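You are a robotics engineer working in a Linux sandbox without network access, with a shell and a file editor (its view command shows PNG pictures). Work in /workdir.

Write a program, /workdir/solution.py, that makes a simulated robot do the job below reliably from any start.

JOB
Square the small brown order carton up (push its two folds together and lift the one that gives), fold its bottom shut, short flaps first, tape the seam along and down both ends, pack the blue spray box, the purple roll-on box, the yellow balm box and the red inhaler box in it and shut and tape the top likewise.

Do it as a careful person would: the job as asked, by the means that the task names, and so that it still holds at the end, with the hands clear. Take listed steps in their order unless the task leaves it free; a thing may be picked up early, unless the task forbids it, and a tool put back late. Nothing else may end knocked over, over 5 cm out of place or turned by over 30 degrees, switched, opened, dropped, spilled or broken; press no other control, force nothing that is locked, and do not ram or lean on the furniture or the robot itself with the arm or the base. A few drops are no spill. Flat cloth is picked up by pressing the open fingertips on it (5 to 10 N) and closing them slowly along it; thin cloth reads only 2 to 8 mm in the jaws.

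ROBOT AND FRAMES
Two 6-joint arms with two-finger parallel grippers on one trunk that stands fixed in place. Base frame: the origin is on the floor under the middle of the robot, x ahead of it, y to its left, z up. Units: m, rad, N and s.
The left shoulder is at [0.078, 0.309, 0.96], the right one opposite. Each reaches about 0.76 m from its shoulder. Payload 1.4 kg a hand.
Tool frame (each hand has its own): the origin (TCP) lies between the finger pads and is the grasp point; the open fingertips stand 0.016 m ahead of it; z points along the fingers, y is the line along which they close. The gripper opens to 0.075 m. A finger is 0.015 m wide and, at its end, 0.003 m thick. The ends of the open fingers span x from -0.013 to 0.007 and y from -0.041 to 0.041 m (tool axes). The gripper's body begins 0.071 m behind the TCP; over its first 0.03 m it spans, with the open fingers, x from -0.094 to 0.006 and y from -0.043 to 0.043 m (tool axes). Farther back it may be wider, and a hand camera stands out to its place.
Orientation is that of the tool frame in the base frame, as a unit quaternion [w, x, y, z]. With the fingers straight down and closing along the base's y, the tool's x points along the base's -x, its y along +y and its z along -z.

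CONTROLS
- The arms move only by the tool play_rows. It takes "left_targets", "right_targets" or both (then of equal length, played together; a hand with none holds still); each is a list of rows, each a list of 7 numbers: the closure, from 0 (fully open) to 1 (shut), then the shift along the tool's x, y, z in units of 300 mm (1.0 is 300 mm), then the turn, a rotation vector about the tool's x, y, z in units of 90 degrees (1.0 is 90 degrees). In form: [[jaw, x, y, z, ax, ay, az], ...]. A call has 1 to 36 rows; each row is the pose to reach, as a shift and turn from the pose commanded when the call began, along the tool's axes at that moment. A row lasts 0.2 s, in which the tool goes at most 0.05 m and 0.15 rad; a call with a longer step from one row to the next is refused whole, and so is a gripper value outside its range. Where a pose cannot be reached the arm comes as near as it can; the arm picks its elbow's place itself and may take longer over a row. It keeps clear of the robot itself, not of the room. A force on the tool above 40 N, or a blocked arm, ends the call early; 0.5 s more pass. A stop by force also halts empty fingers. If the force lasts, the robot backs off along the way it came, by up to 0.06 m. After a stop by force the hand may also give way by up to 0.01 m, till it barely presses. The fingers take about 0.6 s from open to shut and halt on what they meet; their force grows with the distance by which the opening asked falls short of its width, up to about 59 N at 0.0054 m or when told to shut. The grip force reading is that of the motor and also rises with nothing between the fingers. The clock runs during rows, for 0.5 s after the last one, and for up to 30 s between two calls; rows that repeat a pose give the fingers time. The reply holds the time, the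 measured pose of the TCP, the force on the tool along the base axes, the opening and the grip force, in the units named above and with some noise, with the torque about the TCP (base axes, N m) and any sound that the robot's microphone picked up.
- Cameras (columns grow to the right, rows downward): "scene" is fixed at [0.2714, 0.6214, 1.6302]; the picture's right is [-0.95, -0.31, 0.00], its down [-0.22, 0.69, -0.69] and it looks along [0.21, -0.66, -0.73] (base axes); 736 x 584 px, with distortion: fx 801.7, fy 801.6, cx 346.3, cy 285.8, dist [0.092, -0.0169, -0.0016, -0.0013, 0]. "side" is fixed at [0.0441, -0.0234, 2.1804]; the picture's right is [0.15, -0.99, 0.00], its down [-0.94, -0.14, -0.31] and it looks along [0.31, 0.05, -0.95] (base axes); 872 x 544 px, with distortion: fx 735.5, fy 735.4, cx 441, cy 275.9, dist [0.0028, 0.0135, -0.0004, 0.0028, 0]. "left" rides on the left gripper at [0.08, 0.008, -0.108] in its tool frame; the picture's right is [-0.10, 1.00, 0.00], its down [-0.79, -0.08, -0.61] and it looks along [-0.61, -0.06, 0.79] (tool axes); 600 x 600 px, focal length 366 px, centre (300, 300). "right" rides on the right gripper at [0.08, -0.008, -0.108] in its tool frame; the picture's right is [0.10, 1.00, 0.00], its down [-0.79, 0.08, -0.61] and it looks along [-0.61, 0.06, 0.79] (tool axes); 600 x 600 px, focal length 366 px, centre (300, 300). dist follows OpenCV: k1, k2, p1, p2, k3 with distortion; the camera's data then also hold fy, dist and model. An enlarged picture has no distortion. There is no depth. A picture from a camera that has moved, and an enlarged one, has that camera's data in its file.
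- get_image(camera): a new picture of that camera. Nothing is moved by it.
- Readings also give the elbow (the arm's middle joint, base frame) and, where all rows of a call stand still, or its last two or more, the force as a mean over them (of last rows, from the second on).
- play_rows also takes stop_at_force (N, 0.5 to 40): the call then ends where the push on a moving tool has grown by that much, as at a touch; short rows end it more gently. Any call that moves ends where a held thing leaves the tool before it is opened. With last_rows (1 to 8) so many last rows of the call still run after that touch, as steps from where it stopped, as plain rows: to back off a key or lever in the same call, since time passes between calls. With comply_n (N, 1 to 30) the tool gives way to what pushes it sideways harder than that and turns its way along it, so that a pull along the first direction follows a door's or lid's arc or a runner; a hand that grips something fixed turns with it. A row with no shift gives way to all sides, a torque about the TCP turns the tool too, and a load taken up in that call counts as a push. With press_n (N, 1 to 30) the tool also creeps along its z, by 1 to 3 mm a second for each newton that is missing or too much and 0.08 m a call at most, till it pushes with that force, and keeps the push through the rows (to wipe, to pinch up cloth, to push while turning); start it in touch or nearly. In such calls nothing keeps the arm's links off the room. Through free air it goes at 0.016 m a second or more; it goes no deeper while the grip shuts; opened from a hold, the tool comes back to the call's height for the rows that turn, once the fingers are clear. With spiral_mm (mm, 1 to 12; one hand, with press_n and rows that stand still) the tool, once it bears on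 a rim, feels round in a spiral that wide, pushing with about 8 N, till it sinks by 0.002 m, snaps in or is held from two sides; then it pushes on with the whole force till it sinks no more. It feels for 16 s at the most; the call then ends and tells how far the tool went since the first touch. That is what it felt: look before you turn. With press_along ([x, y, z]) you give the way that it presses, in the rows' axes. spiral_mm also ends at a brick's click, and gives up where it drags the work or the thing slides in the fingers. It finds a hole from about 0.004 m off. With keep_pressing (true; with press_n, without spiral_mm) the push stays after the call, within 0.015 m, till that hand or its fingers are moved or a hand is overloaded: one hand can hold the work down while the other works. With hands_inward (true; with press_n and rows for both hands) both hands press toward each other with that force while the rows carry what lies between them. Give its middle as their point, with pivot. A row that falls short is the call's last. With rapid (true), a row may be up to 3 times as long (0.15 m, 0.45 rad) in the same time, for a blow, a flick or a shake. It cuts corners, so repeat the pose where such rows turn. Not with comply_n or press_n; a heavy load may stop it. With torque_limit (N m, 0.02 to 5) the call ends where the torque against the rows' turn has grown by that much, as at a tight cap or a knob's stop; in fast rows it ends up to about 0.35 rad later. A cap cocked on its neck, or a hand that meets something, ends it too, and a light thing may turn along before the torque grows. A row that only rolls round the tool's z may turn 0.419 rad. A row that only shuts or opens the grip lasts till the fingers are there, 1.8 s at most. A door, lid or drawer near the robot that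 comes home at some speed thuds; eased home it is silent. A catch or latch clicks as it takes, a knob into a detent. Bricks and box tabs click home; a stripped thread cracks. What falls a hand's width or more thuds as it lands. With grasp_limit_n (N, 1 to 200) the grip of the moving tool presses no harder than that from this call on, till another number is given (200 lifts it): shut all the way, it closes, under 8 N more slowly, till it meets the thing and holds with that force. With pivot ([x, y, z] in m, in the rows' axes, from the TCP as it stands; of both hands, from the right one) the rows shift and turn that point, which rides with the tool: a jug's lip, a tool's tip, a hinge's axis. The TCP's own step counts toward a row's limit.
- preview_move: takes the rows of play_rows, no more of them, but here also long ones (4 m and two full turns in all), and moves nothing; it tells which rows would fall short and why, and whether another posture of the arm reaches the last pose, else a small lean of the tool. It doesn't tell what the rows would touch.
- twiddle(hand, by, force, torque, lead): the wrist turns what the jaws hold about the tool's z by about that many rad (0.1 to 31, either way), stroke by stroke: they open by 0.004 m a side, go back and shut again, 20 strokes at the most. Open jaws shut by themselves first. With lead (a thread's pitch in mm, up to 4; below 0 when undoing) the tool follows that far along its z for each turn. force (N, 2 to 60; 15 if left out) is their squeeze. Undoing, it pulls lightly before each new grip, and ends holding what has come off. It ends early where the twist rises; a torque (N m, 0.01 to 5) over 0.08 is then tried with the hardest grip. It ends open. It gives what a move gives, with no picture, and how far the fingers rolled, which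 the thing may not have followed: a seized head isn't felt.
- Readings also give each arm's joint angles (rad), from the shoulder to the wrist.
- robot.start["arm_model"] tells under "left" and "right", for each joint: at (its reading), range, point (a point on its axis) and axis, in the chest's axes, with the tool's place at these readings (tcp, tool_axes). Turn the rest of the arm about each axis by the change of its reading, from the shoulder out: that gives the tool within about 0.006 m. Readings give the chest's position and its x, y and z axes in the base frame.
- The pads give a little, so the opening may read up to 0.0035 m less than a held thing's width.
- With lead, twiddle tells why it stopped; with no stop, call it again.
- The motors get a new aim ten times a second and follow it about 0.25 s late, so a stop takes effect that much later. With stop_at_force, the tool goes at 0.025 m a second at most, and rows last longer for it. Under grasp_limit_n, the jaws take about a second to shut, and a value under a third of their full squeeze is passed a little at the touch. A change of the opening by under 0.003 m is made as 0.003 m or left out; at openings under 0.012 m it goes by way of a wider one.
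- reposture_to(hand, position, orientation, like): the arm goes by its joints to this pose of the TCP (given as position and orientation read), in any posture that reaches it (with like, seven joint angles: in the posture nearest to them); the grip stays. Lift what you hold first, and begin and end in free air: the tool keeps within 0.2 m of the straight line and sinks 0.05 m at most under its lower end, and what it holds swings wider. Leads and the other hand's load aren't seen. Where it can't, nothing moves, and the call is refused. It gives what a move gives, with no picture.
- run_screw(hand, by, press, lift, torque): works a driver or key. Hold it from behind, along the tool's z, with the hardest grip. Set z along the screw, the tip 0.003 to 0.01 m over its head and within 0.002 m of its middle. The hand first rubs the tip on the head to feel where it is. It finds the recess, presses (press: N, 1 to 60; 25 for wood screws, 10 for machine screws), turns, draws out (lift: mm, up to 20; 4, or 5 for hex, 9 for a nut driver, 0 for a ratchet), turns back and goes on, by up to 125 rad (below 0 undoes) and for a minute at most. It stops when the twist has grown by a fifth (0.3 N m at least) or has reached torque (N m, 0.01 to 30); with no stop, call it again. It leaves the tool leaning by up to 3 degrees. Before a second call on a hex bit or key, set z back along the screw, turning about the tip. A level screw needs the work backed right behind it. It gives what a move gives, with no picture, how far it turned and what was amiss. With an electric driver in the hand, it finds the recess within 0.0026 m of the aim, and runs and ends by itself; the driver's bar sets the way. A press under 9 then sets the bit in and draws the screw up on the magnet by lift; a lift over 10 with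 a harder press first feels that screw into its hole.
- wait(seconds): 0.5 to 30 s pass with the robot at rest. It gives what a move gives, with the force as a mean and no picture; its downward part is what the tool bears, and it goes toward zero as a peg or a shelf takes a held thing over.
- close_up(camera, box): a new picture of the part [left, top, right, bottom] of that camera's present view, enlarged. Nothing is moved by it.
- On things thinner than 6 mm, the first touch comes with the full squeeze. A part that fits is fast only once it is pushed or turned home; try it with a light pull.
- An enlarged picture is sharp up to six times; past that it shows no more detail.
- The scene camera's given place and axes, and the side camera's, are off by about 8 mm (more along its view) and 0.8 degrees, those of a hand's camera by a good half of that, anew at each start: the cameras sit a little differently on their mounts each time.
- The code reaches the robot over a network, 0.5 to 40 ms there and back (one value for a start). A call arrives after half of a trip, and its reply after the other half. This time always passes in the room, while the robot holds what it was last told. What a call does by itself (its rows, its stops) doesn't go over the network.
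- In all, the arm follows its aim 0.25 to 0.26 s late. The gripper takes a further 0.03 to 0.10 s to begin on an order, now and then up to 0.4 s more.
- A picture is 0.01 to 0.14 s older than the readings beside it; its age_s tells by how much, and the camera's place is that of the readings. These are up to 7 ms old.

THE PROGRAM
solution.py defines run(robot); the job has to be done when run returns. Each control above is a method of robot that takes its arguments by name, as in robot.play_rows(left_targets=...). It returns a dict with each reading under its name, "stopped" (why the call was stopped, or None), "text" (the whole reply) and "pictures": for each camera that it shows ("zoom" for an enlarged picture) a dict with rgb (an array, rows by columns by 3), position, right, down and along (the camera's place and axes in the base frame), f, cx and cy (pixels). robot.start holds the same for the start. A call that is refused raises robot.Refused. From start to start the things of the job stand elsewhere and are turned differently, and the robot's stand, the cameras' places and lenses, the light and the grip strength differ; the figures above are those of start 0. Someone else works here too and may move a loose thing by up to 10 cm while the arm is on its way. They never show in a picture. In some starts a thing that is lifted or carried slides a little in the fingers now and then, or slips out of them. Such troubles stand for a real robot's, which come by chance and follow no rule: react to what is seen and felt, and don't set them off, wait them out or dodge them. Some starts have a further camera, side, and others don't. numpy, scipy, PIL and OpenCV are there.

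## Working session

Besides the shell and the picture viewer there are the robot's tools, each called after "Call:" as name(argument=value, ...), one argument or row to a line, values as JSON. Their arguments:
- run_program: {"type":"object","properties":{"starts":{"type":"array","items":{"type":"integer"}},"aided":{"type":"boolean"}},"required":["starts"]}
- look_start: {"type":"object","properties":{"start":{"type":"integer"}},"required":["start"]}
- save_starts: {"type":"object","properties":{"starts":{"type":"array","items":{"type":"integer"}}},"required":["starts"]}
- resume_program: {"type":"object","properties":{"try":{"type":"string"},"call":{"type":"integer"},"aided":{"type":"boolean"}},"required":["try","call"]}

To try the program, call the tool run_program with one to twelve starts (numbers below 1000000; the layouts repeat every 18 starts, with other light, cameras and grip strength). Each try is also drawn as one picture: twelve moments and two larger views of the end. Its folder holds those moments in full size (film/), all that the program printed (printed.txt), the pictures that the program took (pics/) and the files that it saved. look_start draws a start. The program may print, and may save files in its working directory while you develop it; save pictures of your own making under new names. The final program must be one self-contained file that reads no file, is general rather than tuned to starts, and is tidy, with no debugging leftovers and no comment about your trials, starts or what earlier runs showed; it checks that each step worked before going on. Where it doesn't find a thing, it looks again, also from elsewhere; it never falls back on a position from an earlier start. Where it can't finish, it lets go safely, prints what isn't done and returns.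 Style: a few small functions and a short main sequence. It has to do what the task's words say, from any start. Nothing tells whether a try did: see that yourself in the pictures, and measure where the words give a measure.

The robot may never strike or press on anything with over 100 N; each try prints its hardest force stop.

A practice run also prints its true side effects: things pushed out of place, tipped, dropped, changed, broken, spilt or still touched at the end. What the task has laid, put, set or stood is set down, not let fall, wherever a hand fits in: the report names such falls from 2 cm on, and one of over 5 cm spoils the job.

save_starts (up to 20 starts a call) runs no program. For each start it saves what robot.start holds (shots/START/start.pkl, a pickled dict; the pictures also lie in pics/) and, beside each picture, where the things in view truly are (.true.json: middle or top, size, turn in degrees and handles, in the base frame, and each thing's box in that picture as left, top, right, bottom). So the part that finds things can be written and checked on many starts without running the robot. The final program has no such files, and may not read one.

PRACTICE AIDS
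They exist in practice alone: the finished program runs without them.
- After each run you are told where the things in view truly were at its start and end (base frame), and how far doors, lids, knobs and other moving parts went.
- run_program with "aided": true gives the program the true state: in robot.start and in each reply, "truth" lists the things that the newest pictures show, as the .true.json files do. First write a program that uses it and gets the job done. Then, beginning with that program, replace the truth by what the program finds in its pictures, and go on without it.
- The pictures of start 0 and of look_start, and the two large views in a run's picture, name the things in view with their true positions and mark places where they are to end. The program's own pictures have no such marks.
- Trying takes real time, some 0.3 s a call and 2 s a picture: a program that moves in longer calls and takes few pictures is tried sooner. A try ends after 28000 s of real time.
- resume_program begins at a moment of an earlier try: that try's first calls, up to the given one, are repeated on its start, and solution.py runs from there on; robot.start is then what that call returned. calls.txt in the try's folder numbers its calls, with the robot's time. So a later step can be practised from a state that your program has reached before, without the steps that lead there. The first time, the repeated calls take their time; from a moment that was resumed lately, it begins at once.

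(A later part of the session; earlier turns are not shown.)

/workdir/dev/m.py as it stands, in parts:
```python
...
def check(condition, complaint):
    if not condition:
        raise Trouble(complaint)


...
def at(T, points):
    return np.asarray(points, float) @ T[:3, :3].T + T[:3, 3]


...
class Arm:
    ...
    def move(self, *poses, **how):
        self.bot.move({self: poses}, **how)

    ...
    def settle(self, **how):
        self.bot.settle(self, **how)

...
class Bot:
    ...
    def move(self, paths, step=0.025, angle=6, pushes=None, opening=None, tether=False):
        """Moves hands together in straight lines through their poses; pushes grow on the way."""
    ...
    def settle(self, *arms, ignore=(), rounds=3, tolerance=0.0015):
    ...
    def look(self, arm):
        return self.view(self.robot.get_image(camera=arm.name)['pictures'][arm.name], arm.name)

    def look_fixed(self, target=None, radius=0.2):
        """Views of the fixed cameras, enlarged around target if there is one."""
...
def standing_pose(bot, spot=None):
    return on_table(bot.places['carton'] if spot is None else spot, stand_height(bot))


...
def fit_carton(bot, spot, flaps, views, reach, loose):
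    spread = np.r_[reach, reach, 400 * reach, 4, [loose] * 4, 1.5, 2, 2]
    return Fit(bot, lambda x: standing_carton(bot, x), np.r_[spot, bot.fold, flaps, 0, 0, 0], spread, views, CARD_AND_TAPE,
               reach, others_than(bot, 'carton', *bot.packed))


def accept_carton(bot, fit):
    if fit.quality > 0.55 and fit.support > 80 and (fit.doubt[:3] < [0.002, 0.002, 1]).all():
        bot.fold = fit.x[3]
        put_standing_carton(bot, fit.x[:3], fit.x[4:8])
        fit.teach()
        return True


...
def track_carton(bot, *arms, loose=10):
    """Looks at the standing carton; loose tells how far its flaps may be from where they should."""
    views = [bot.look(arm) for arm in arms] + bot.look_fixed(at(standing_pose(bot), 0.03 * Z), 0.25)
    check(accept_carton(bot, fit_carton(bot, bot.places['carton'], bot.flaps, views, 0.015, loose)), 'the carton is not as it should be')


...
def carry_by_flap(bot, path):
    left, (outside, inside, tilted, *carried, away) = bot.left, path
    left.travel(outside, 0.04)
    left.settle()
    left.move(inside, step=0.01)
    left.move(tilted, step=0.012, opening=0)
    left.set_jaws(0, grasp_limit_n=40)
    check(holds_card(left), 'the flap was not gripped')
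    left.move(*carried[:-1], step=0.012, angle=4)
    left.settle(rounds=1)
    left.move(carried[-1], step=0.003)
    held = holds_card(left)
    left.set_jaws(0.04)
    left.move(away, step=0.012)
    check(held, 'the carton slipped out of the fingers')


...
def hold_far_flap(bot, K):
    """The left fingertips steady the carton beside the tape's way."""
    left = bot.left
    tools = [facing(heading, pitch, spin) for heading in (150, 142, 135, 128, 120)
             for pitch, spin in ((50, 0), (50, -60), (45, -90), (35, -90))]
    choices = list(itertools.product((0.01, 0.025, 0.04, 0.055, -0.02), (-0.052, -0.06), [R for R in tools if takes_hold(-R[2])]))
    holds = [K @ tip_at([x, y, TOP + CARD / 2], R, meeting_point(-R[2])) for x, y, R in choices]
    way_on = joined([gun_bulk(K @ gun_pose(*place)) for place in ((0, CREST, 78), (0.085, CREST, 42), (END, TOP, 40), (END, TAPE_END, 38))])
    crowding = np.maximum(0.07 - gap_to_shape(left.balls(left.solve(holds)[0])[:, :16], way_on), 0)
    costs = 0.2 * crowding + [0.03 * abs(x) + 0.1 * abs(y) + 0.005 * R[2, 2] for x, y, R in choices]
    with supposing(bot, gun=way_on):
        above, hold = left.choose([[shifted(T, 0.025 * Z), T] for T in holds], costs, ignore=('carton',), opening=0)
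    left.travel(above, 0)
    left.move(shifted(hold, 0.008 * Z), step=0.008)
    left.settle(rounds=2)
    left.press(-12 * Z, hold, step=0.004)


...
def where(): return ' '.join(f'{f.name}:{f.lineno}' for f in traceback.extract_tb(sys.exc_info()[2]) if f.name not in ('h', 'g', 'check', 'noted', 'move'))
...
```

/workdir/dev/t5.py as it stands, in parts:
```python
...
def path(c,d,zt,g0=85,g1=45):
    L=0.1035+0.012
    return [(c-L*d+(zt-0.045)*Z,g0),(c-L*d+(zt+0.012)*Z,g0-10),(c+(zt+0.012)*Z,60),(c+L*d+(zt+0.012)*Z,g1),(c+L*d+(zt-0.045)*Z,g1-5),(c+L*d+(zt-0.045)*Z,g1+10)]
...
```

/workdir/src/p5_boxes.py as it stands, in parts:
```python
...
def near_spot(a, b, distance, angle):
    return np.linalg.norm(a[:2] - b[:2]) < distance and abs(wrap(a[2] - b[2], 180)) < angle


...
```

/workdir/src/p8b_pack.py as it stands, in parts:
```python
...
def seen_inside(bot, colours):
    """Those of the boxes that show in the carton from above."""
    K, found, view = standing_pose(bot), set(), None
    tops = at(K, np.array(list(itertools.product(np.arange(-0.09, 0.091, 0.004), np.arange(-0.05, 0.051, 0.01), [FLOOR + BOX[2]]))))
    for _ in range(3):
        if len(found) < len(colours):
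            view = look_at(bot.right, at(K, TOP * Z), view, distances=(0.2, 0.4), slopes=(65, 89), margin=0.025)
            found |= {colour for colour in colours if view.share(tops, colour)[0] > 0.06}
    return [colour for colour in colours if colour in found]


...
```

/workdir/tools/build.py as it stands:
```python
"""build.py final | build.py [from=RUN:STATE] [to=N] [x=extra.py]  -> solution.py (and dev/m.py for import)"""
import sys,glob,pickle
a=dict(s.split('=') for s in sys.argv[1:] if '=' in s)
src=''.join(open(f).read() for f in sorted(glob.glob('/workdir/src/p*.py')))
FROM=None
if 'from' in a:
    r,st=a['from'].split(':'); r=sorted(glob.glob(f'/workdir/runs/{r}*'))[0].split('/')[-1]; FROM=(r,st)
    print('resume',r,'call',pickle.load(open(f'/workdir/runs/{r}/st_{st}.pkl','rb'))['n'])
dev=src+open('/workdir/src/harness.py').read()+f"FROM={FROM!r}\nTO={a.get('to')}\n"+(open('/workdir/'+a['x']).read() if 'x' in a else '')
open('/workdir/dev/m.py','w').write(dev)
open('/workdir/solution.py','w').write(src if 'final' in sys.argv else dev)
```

View /workdir/v/a.png

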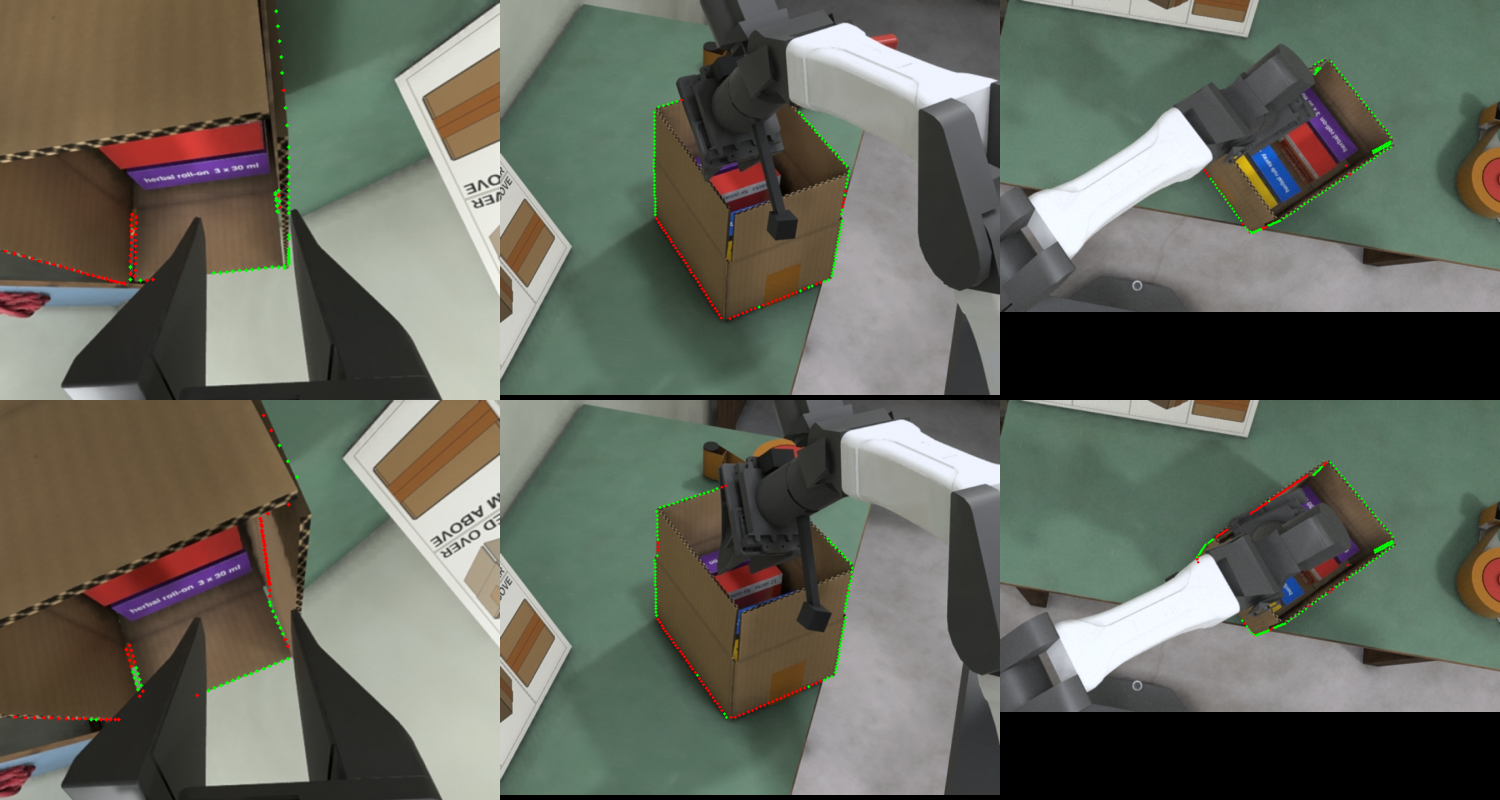

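```bash
cd /workdir && python3 - <<'EOF'
import sys; sys.path.insert(0,'tools'); from ed import *
sub(p7,"spread = np.r_[reach, reach, 400 * reach, 4, [loose] * 4, 1.5, 2, 2]","spread = np.r_[reach, reach, 400 * reach, 4, loose * np.ones(4), 1.5, 2, 2]")
sub(p7,'''    """Looks at the standing carton; loose tells how far its flaps may be from where they should."""
    views = [bot.look(arm) for arm in arms] + bot.look_fixed(at(standing_pose(bot), 0.03 * Z), 0.25)
    check(accept_carton(bot, fit_carton(bot, bot.places['carton'], bot.flaps, views, 0.015, loose)), 'the carton is not as it should be')
''','''    """Looks at the standing carton; loose tells how far its folded flaps may be from where they should."""
    views, folded = [bot.look(arm) for arm in arms] + bot.look_fixed(at(standing_pose(bot), 0.03 * Z), 0.25), bot.flaps > 10
    fit = fit_carton(bot, bot.places['carton'], bot.flaps * folded, views, 0.015, np.where(folded, loose, 2.5))
    check(accept_carton(bot, fit), 'the carton is not as it should be')
''')
sub(p7,"    left.settle(rounds=1)\n    left.move(carried[-1], step=0.003)","    left.settle(rounds=2)\n    left.move(carried[-1], step=0.003)")
sub(p7,'''    for _ in range(3):
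        if near_spot(bot.places['carton'], goal, 0.012, 3.5):
            return
''','''    for tolerance in ((0.012, 3.5), (0.017, 4.5), (0.02, 6)):
        if near_spot(bot.places['carton'], goal, *tolerance):
            return
''')
EOF
grep -n "def stroke" -A8 src/p5_boxes.py; cat src/p8b_pack.py
```

```text
30:def stroke(start, goal, via=None):
31-    """Spots along a way on the table, turning evenly with the distance."""
32-    corners = np.array([start[:2]] + ([] if via is None else [via]) + [goal[:2]])
33-    along = np.r_[0, np.cumsum(np.linalg.norm(np.diff(corners, axis=0), axis=1) + 1e-6)]
34-    return np.c_[corners, start[2] + wrap(goal[2] - start[2], 180) * along / along[-1]], along[-1]
35-
36-
37-def can_slide(bot, name, size, spots):
38-    """Whether the way keeps off other things and on the table, or gets no worse than it begins."""


# ---------------------------------------------------------------------------- turning over and packing

def laying_over(bot, goal):
    """The clamp that lays the taped carton down at goal; it holds beside the middle, so the weight helps."""
    contact, rolls = np.array([LONG / 2 + CARD, 0.056, -0.011]), (0, 20, 45, 75, 90, 90, 90)
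    bulk = blocks((pose((TOP - LEGS) / 2 * Z), (LONG + 2 * CARD, WIDE + 2 * CARD, TOP + LEGS)))
    heading, axis = bot.places['carton'][2], contact * [0, 1, 1]
    first, last = at(standing_pose(bot), axis), at(lying_pose(goal + [0, 0, 180], 90), axis)
    frames = [tip_at(first + share * (last - first) + lift * Z,
                     turn(Z, heading + share * wrap(goal[2] - heading, 180)) @ turn(X, roll), axis)
              for roll, share, lift in zip(rolls, (0, 0.1, 0.3, 0.65, 1, 1, 1), (0, 0.04, 0.065, 0.06, 0.04, 0.012, 0))]
    return Clamp(bot, 'carton', bulk, contact, frames, rolls, 0.025, OPEN), goal


def lay_over(bot):
    """Both hands take the carton by its ends and lay it down with its open end toward the robot."""
    goals = [free_spot_near(bot, ideal, 0.1, 0.025, (LONG + 0.01, LONG_WALL + FLAP))
             for ideal in ((0.4, -0.19, -100), (0.4, -0.15, -100), (0.4, -0.17, -88))]
    for _ in range(2):
        track_carton(bot, *bot.arms, loose=3)
        clamp, goal = max((laying_over(bot, goal) for goal in goals), key=lambda found: found[0].score)
        check(clamp.score > 0, 'the carton cannot be laid down where it is')
        clamp.hover()
    clamp.play(4.5, 0.9)
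    put_lying_carton(bot, goal, 90)
    track_lying_carton(bot, *bot.arms)


def turn_over(bot):
    if not bot.upright:
        lay_over(bot)
    stand_up(bot)


PACK_GRIPS, PACK_JAWS = box_grips([(flip, -0.035, 0) for flip in (0, 180)], 0.016), 0.043
FLOOR, RIM = 2 * CARD - TOP, LEGS + TOP - 2 * CARD
# way in, place and lean; the boxes stand on the short flaps, since they would tip into the gap between those
SLOTS = ((0.05, 0.077, 10), (-0.05, -0.077, -10), (0.01, 0.039, 0), (-0.019, -0.038, 0))


def across(x, y, height, lean=0):
    """A box across the carton, in its frame, that high above its floor."""
    return pose([x, y, FLOOR + height + abs(way(lean)[1]) * BOX[1] / 2], turn(Y, -lean) @ turn(Z, -90))


def pack_scores(bot, colour, spots):
    """For a box at each spot, how well either of the grips that fit into the carton can be had."""
    boxes = np.array([[on_table(spot, lift) for lift in (0, 0.05)] for spot in spots])
    options = boxes[:, None] @ PACK_GRIPS[:, None]
    return bot.right.rate(options.reshape(-1, 2, 4, 4), ignore=(colour,), opening=0.06).reshape(-1, 2)


def handy_spots(bot, colour):
    """Free spots near the right shoulder from which a box can be packed; the best come first."""
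    shoulder = bot.right.shoulder * [1, 1, 0]
    spots = np.array([np.r_[(shoulder + r * way(azimuth))[:2], azimuth + swing]
                      for r in np.arange(0.26, 0.52, 0.02) for azimuth in range(-60, 20, 4) for swing in (0, 25, -25)])
    gap, inside = footing(bot, spots, BOX, (colour,))
    merit = np.minimum(gap, 0.05) + np.minimum(inside, 0.07)
    free = np.flatnonzero((gap > 0.018) & (inside > 0.05))
    scores = pack_scores(bot, colour, spots[free]).max(1) if len(free) else np.zeros(0)
    return spots[[free[k] for k in np.argsort(-merit[free] - 3 * scores) if scores[k] > 0.008]]


def nearest_unpacked(bot):
    return min(unpacked(bot), key=lambda colour: np.linalg.norm(bot.places[colour][:2] - bot.right.shoulder[:2]))


def pack_spot(bot):
    """Where the carton is to stand so as to leave the right hand room for the boxes; it stays if it may."""
    spots = [work_spot(bot, aside) for aside in (0, 0.04, 0.07, 0.1)]
    for spot in sorted(spots, key=lambda spot: not near_spot(spot, bot.places['carton'], 0.012, 3.5)):
        with supposing(bot, carton=standing_carton(bot, np.r_[spot, 90, 0, 0, 0, 0])):
            if (all(carry_grip(bot.right, colour, bot.places[colour])[0] > 0.005 for colour in unpacked(bot))
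                    and len(handy_spots(bot, nearest_unpacked(bot))) > 2):
                return spot
    return spots[2]


def bring_box_near(bot, colour):
    spots = handy_spots(bot, colour)
    move = len(spots) and carry_to_any(bot, bot.right, colour, spots, margin=0.015)
    check(move, 'there is no way to bring the %s box near' % colour)
    carry_box(bot, *move)


def lower_box(bot, colour, entry, place, lean):
    """Puts the box that the right hand holds into the carton."""
    right, start = bot.right, bot.places['carton']

    def tool(x, y, height, lean=0):
        B = standing_pose(bot) @ across(x, y, height, lean) @ pose(0, turn(Z, 180 * (right.grip[0, 0] > 0)))
        return right.raised(B @ right.grip, 0, inverse(right.grip)[:3, 3])

    right.travel(tool(entry, 0, RIM + 0.04))
    track_carton(bot, right, loose=4)
    check(near_spot(bot.places['carton'], start, 0.02, 8), 'the carton has moved')
    right.bear(gauge(right, blocks((pose(BOX[2] / 2 * Z), BOX)), (colour, 'white')), *BOX_LOAD)
    between = FLAP / 2 * (way(bot.flaps[FAR]) - way(bot.flaps[NEAR]))[1]
    right.move(tool(entry, between, RIM + 0.02), step=0.012)
    right.settle()
    right.move(tool(entry, between, RIM - 0.02), tool(entry, 0, 0.09, lean / 2), tool(entry, 0, 0.015, lean), step=0.008)
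    right.settle(rounds=1)
    right.move(tool(place, 0, 0.012, lean), step=0.005)
    right.move(tool(place, 0, 0, lean), step=0.003)
    check((right.place - right.goal)[2, 3] < 0.012, 'the %s box does not go down into the carton' % colour)
    let_go(right, PACK_JAWS)
    bot.packed.append(colour)
    right.move(backed(right.goal, 0.04), step=0.005)
    right.move(tool(entry, 0, 0.08), tool(entry, 0, 0.15), step=0.015)


def seen_inside(bot, colours):
    """Those of the boxes that show in the carton from above."""
    K, found, view = standing_pose(bot), set(), None
    tops = at(K, np.array(list(itertools.product(np.arange(-0.09, 0.091, 0.004), np.arange(-0.05, 0.051, 0.01), [FLOOR + BOX[2]]))))
    for _ in range(3):
        if len(found) < len(colours):
            view = look_at(bot.right, at(K, TOP * Z), view, distances=(0.2, 0.4), slopes=(65, 89), margin=0.025)
            found |= {colour for colour in colours if view.share(tops, colour)[0] > 0.06}
    return [colour for colour in colours if colour in found]


def pack_boxes(bot):
    """Stands the boxes across the carton, those at its ends first."""
    for _ in range(16):
        colours = unpacked(bot)
        if not colours:
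            bot.packed = seen_inside(bot, bot.packed)
            return check(not unpacked(bot), 'not all boxes are in the carton')
        if any(bot.flat[colour] for colour in colours):
            store_boxes(bot)
        drag_carton(bot, pack_spot(bot))
        colour = nearest_unpacked(bot)
        scores = pack_scores(bot, colour, [bot.places[colour]])[0]
        if scores.max() < 0.006:
            bring_box_near(bot, colour)
        elif pick_box(bot, bot.right, colour, PACK_GRIPS[scores.argmax()], 0.06, 0.1):
            lower_box(bot, colour, *SLOTS[len(bot.packed)])
    raise Trouble('the boxes could not be packed')
```

```bash
cd /workdir && for r in runs/1[0-3]*_start*; do f=$r/log.txt; [ -f $f ] || f=$r/printed.txt; grep -q "fixed \[" $f 2>/dev/null && echo "$(basename $r):$(grep -o "fixed \[[^]]*\]" $f | head -1 | grep -c side):$(grep -c '^== [0-9]' $f)"; done | tr '\n' ' '; echo; ls shots | sort -n | while read s; do [ -f shots/$s/pics/000_side.png ] || ls shots/$s/pics | grep -q side || echo -n "$s "; done; echo; ls shots | sort -n | tr '\n' ' '
```

```text
103_start0:1:6 103_start13:1:6 103_start16:1:6 103_start2:1:6 103_start5:1:6 103_start8:1:6 108_start0:1:1 108_start1:1:1 108_start13:1:1 108_start2:1:1 108_start4:1:1 108_start5:1:1 108_start6:1:1 108_start7:1:1 108_start8:1:1 109_start0:1:1 109_start1:1:3 109_start13:1:3 109_start2:1:3 109_start4:1:3 109_start5:1:3 109_start6:1:6 109_start7:1:11 109_start8:1:6 115_start0:1:8 115_start1:1:11 115_start13:1:9 115_start16:1:11 115_start2:1:8 115_start4:1:9 116_start0:1:11 116_start13:1:11 116_start2:1:11 116_start4:1:6 116_start5:1:11 116_start6:1:11 120_start10:1:2 120_start11:1:11 120_start3:1:2 120_start7:1:11 120_start8:1:11 120_start9:1:11 133_start12:1:11 133_start14:1:11 133_start15:1:11 133_start17:1:11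 133_start21:1:11 133_start28:1:11 

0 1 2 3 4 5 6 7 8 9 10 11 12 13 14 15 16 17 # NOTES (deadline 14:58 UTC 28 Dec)
```

```bash
cd /workdir && ls && wc -l src/*.py && python3 tools/build.py && timeout 500 python3 tools/dry.py 0 2>&1 | tail -15
```

```text
dev
pics
runs
shots
solution.py
src
start0
tools
v
x
   215 src/harness.py
   149 src/p1_geometry.py
   443 src/p2_arm.py
   247 src/p3_vision.py
   385 src/p4_things.py
   418 src/p5_boxes.py
   172 src/p6_square.py
   347 src/p7_close.py
   235 src/p8_tape.py
   142 src/p8b_pack.py
    73 src/p9_main.py
  2826 total

t=1708 calls=644 leafletL/pick_box:1536=-1
```

```bash
cd /workdir && grep -n "fixed" src/*.py && ls shots | head -40
```

```text
src/harness.py:30:    d = {k: v for k, v in vars(bot).items() if k not in ('robot', 'readings', 'arms', 'left', 'right', 'fixed')}
src/harness.py:31:    pickle.dump(dict(bot=d, arms=[{k: v for k, v in vars(a).items() if k != 'bot'} for a in bot.arms], fixed={k: lite(v) for k, v in bot.fixed.items()}, n=bot.robot.n, tr=TR, kw=kw,
src/harness.py:38:    bot.fixed = {k: unlite(v) for k, v in d['fixed'].items()}; bot.kw = d['kw']
src/harness.py:52:    views = bot.look_fixed(np.asarray(target), radius); show(bot, tag); print('     ', flaps())
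src/harness.py:93:    print('  fixed', list(bot.fixed), 'offs', *[np.degrees(a.offsets).round(1) for a in bot.arms])
src/harness.py:143:            tag = '%s_%d' % (st[-1].name[:12], st[-1].lineno); whole = bot.fixed['scene']; c = whole.project(np.r_[bot.places['carton'][:2], 0.88]); h = np.array([190, 150]); c = np.clip(c, h, np.array(whole.rgb.shape[1::-1]) - h)
src/harness.py:191:    if 'side' in bot.fixed and sum(k in w for k in loc) < 3: bot.robot.get_image(camera='side'); w.update(NOW)
src/harness.py:212:        for v in SEEN[-2 - len(bot.fixed):][:2]: cv2.imwrite('my_tape%d_%s.jpg' % (bot.seams, v.camera), v.rgb[..., ::-1].clip(0, 255).astype(np.uint8))
src/p2_arm.py:11:# how far off may be each arm's joints, foot and camera mount, and then each fixed camera
src/p2_arm.py:323:        self.fixed = {name: View(picture, name) for name, picture in robot.start['pictures'].items()
src/p2_arm.py:396:        if view.camera in self.fixed:
src/p2_arm.py:397:            whole = self.fixed[view.camera].stated
src/p2_arm.py:409:        for view in self.fixed.values():
src/p2_arm.py:427:    def look_fixed(self, target=None, radius=0.2):
src/p2_arm.py:428:        """Views of the fixed cameras, enlarged around target if there is one."""
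src/p2_arm.py:430:        for name, whole in self.fixed.items():
src/p4_things.py:209:    spot = find_flat_carton(bot, bot.look_fixed())
src/p4_things.py:211:    views = [view for view in bot.look_fixed(middle, 0.25) if sight(bot, view, shape, 0.035)]
src/p4_things.py:301:        views = [look_at(bot.right, target, distances=(0.3, 0.5), slopes=slopes)] + bot.look_fixed()
src/p4_things.py:343:    """Two close views of target by the nearer arm, which keeps above all boxes, and the fixed views."""
src/p4_things.py:349:    return views + bot.look_fixed()
src/p4_things.py:365:    views = [bot.look(arm) for arm in arms] + bot.look_fixed(on_table(spot, 0.03)[:3, 3])
src/p4_things.py:372:    carton, views = on_table(bot.places['carton']), bot.look_fixed()
src/p5_boxes.py:92:    views = [bot.look(arm) for arm in arms] + bot.look_fixed(middle, 0.3)
src/p5_boxes.py:323:    views = [bot.look(other) for other in (arm, *arms)] + bot.look_fixed(at(T, arm.weight[1]), 0.22)
src/p6_square.py:41:    """Views of the carton from both hands, which keep well off it, and from the fixed cameras."""
src/p6_square.py:50:    return views + bot.look_fixed()
src/p6_square.py:67:    views = [bot.look(arm) for arm in arms] + bot.look_fixed(at(front_wall(bot), 0.05 * Z), 0.28)
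src/p7_close.py:68:    views, folded = [bot.look(arm) for arm in arms] + bot.look_fixed(at(standing_pose(bot), 0.03 * Z), 0.25), bot.flaps > 10
src/p8_tape.py:28:    search_gun(bot, [bot.look(arm) for arm in arms] + bot.look_fixed(on_table(spot, GUN_LEVEL)[:3, 3], 0.25), spot)
src/p8_tape.py:219:        views = list(last.values()) + bot.look_fixed(at(standing_pose(bot), TOP * Z), 0.25)
0
1
10
11
12
13
14
15
16
17
2
3
4
5
6
7
8
9
```

Call:
save_starts(
  starts=[18,19,20,23,24,25,26,27,29,30,31,32,33,34,35,36,37,38,39,40],
)

```text
shots/18: start.pkl, pics/000_scene.true.json, pics/000_right.true.json, pics/000_left.true.json, pics/000_side.true.json
shots/19: start.pkl, pics/000_scene.true.json, pics/000_right.true.json, pics/000_left.true.json, pics/000_side.true.json
shots/20: start.pkl, pics/000_scene.true.json, pics/000_right.true.json, pics/000_left.true.json, pics/000_side.true.json
shots/23: start.pkl, pics/000_scene.true.json, pics/000_right.true.json, pics/000_left.true.json, pics/000_side.true.json
shots/24: start.pkl, pics/000_scene.true.json, pics/000_right.true.json, pics/000_left.true.json, pics/000_side.true.json
shots/25: start.pkl, pics/000_scene.true.json, pics/000_right.true.json, pics/000_left.true.json, pics/000_side.true.json
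shots/26: start.pkl, pics/000_scene.true.json, pics/000_right.true.json, pics/000_left.true.json, pics/000_side.true.json
shots/27: start.pkl, pics/000_scene.true.json, pics/000_right.true.json, pics/000_left.true.json, pics/000_side.true.json
shots/29: start.pkl, pics/000_scene.true.json, pics/000_right.true.json, pics/000_left.true.json, pics/000_side.true.json
shots/30: start.pkl, pics/000_scene.true.json, pics/000_right.true.json, pics/000_left.true.json, pics/000_side.true.json
shots/31: start.pkl, pics/000_scene.true.json, pics/000_right.true.json, pics/000_left.true.json, pics/000_side.true.json
shots/32: start.pkl, pics/000_scene.true.json, pics/000_right.true.json, pics/000_left.true.json, pics/000_side.true.json
shots/33: start.pkl, pics/000_scene.true.json, pics/000_right.true.json, pics/000_left.true.json, pics/000_side.true.json
shots/34: start.pkl, pics/000_scene.true.json, pics/000_right.true.json, pics/000_left.true.json, pics/000_side.true.json
shots/35: start.pkl, pics/000_scene.true.json, pics/000_right.true.json, pics/000_left.true.json, pics/000_side.true.json
shots/36: start.pkl, pics/000_scene.true.json, pics/000_right.true.json, pics/000_left.true.json, pics/000_side.true.json
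shots/37: start.pkl, pics/000_scene.true.json, pics/000_right.true.json, pics/000_left.true.json, pics/000_side.true.json
shots/38: start.pkl, pics/000_scene.true.json, pics/000_right.true.json, pics/000_left.true.json, pics/000_side.true.json
shots/39: start.pkl, pics/000_scene.true.json, pics/000_right.true.json, pics/000_left.true.json, pics/000_side.true.json
shots/40: start.pkl, pics/000_scene.true.json, pics/000_right.true.json, pics/000_left.true.json, pics/000_side.true.json
```

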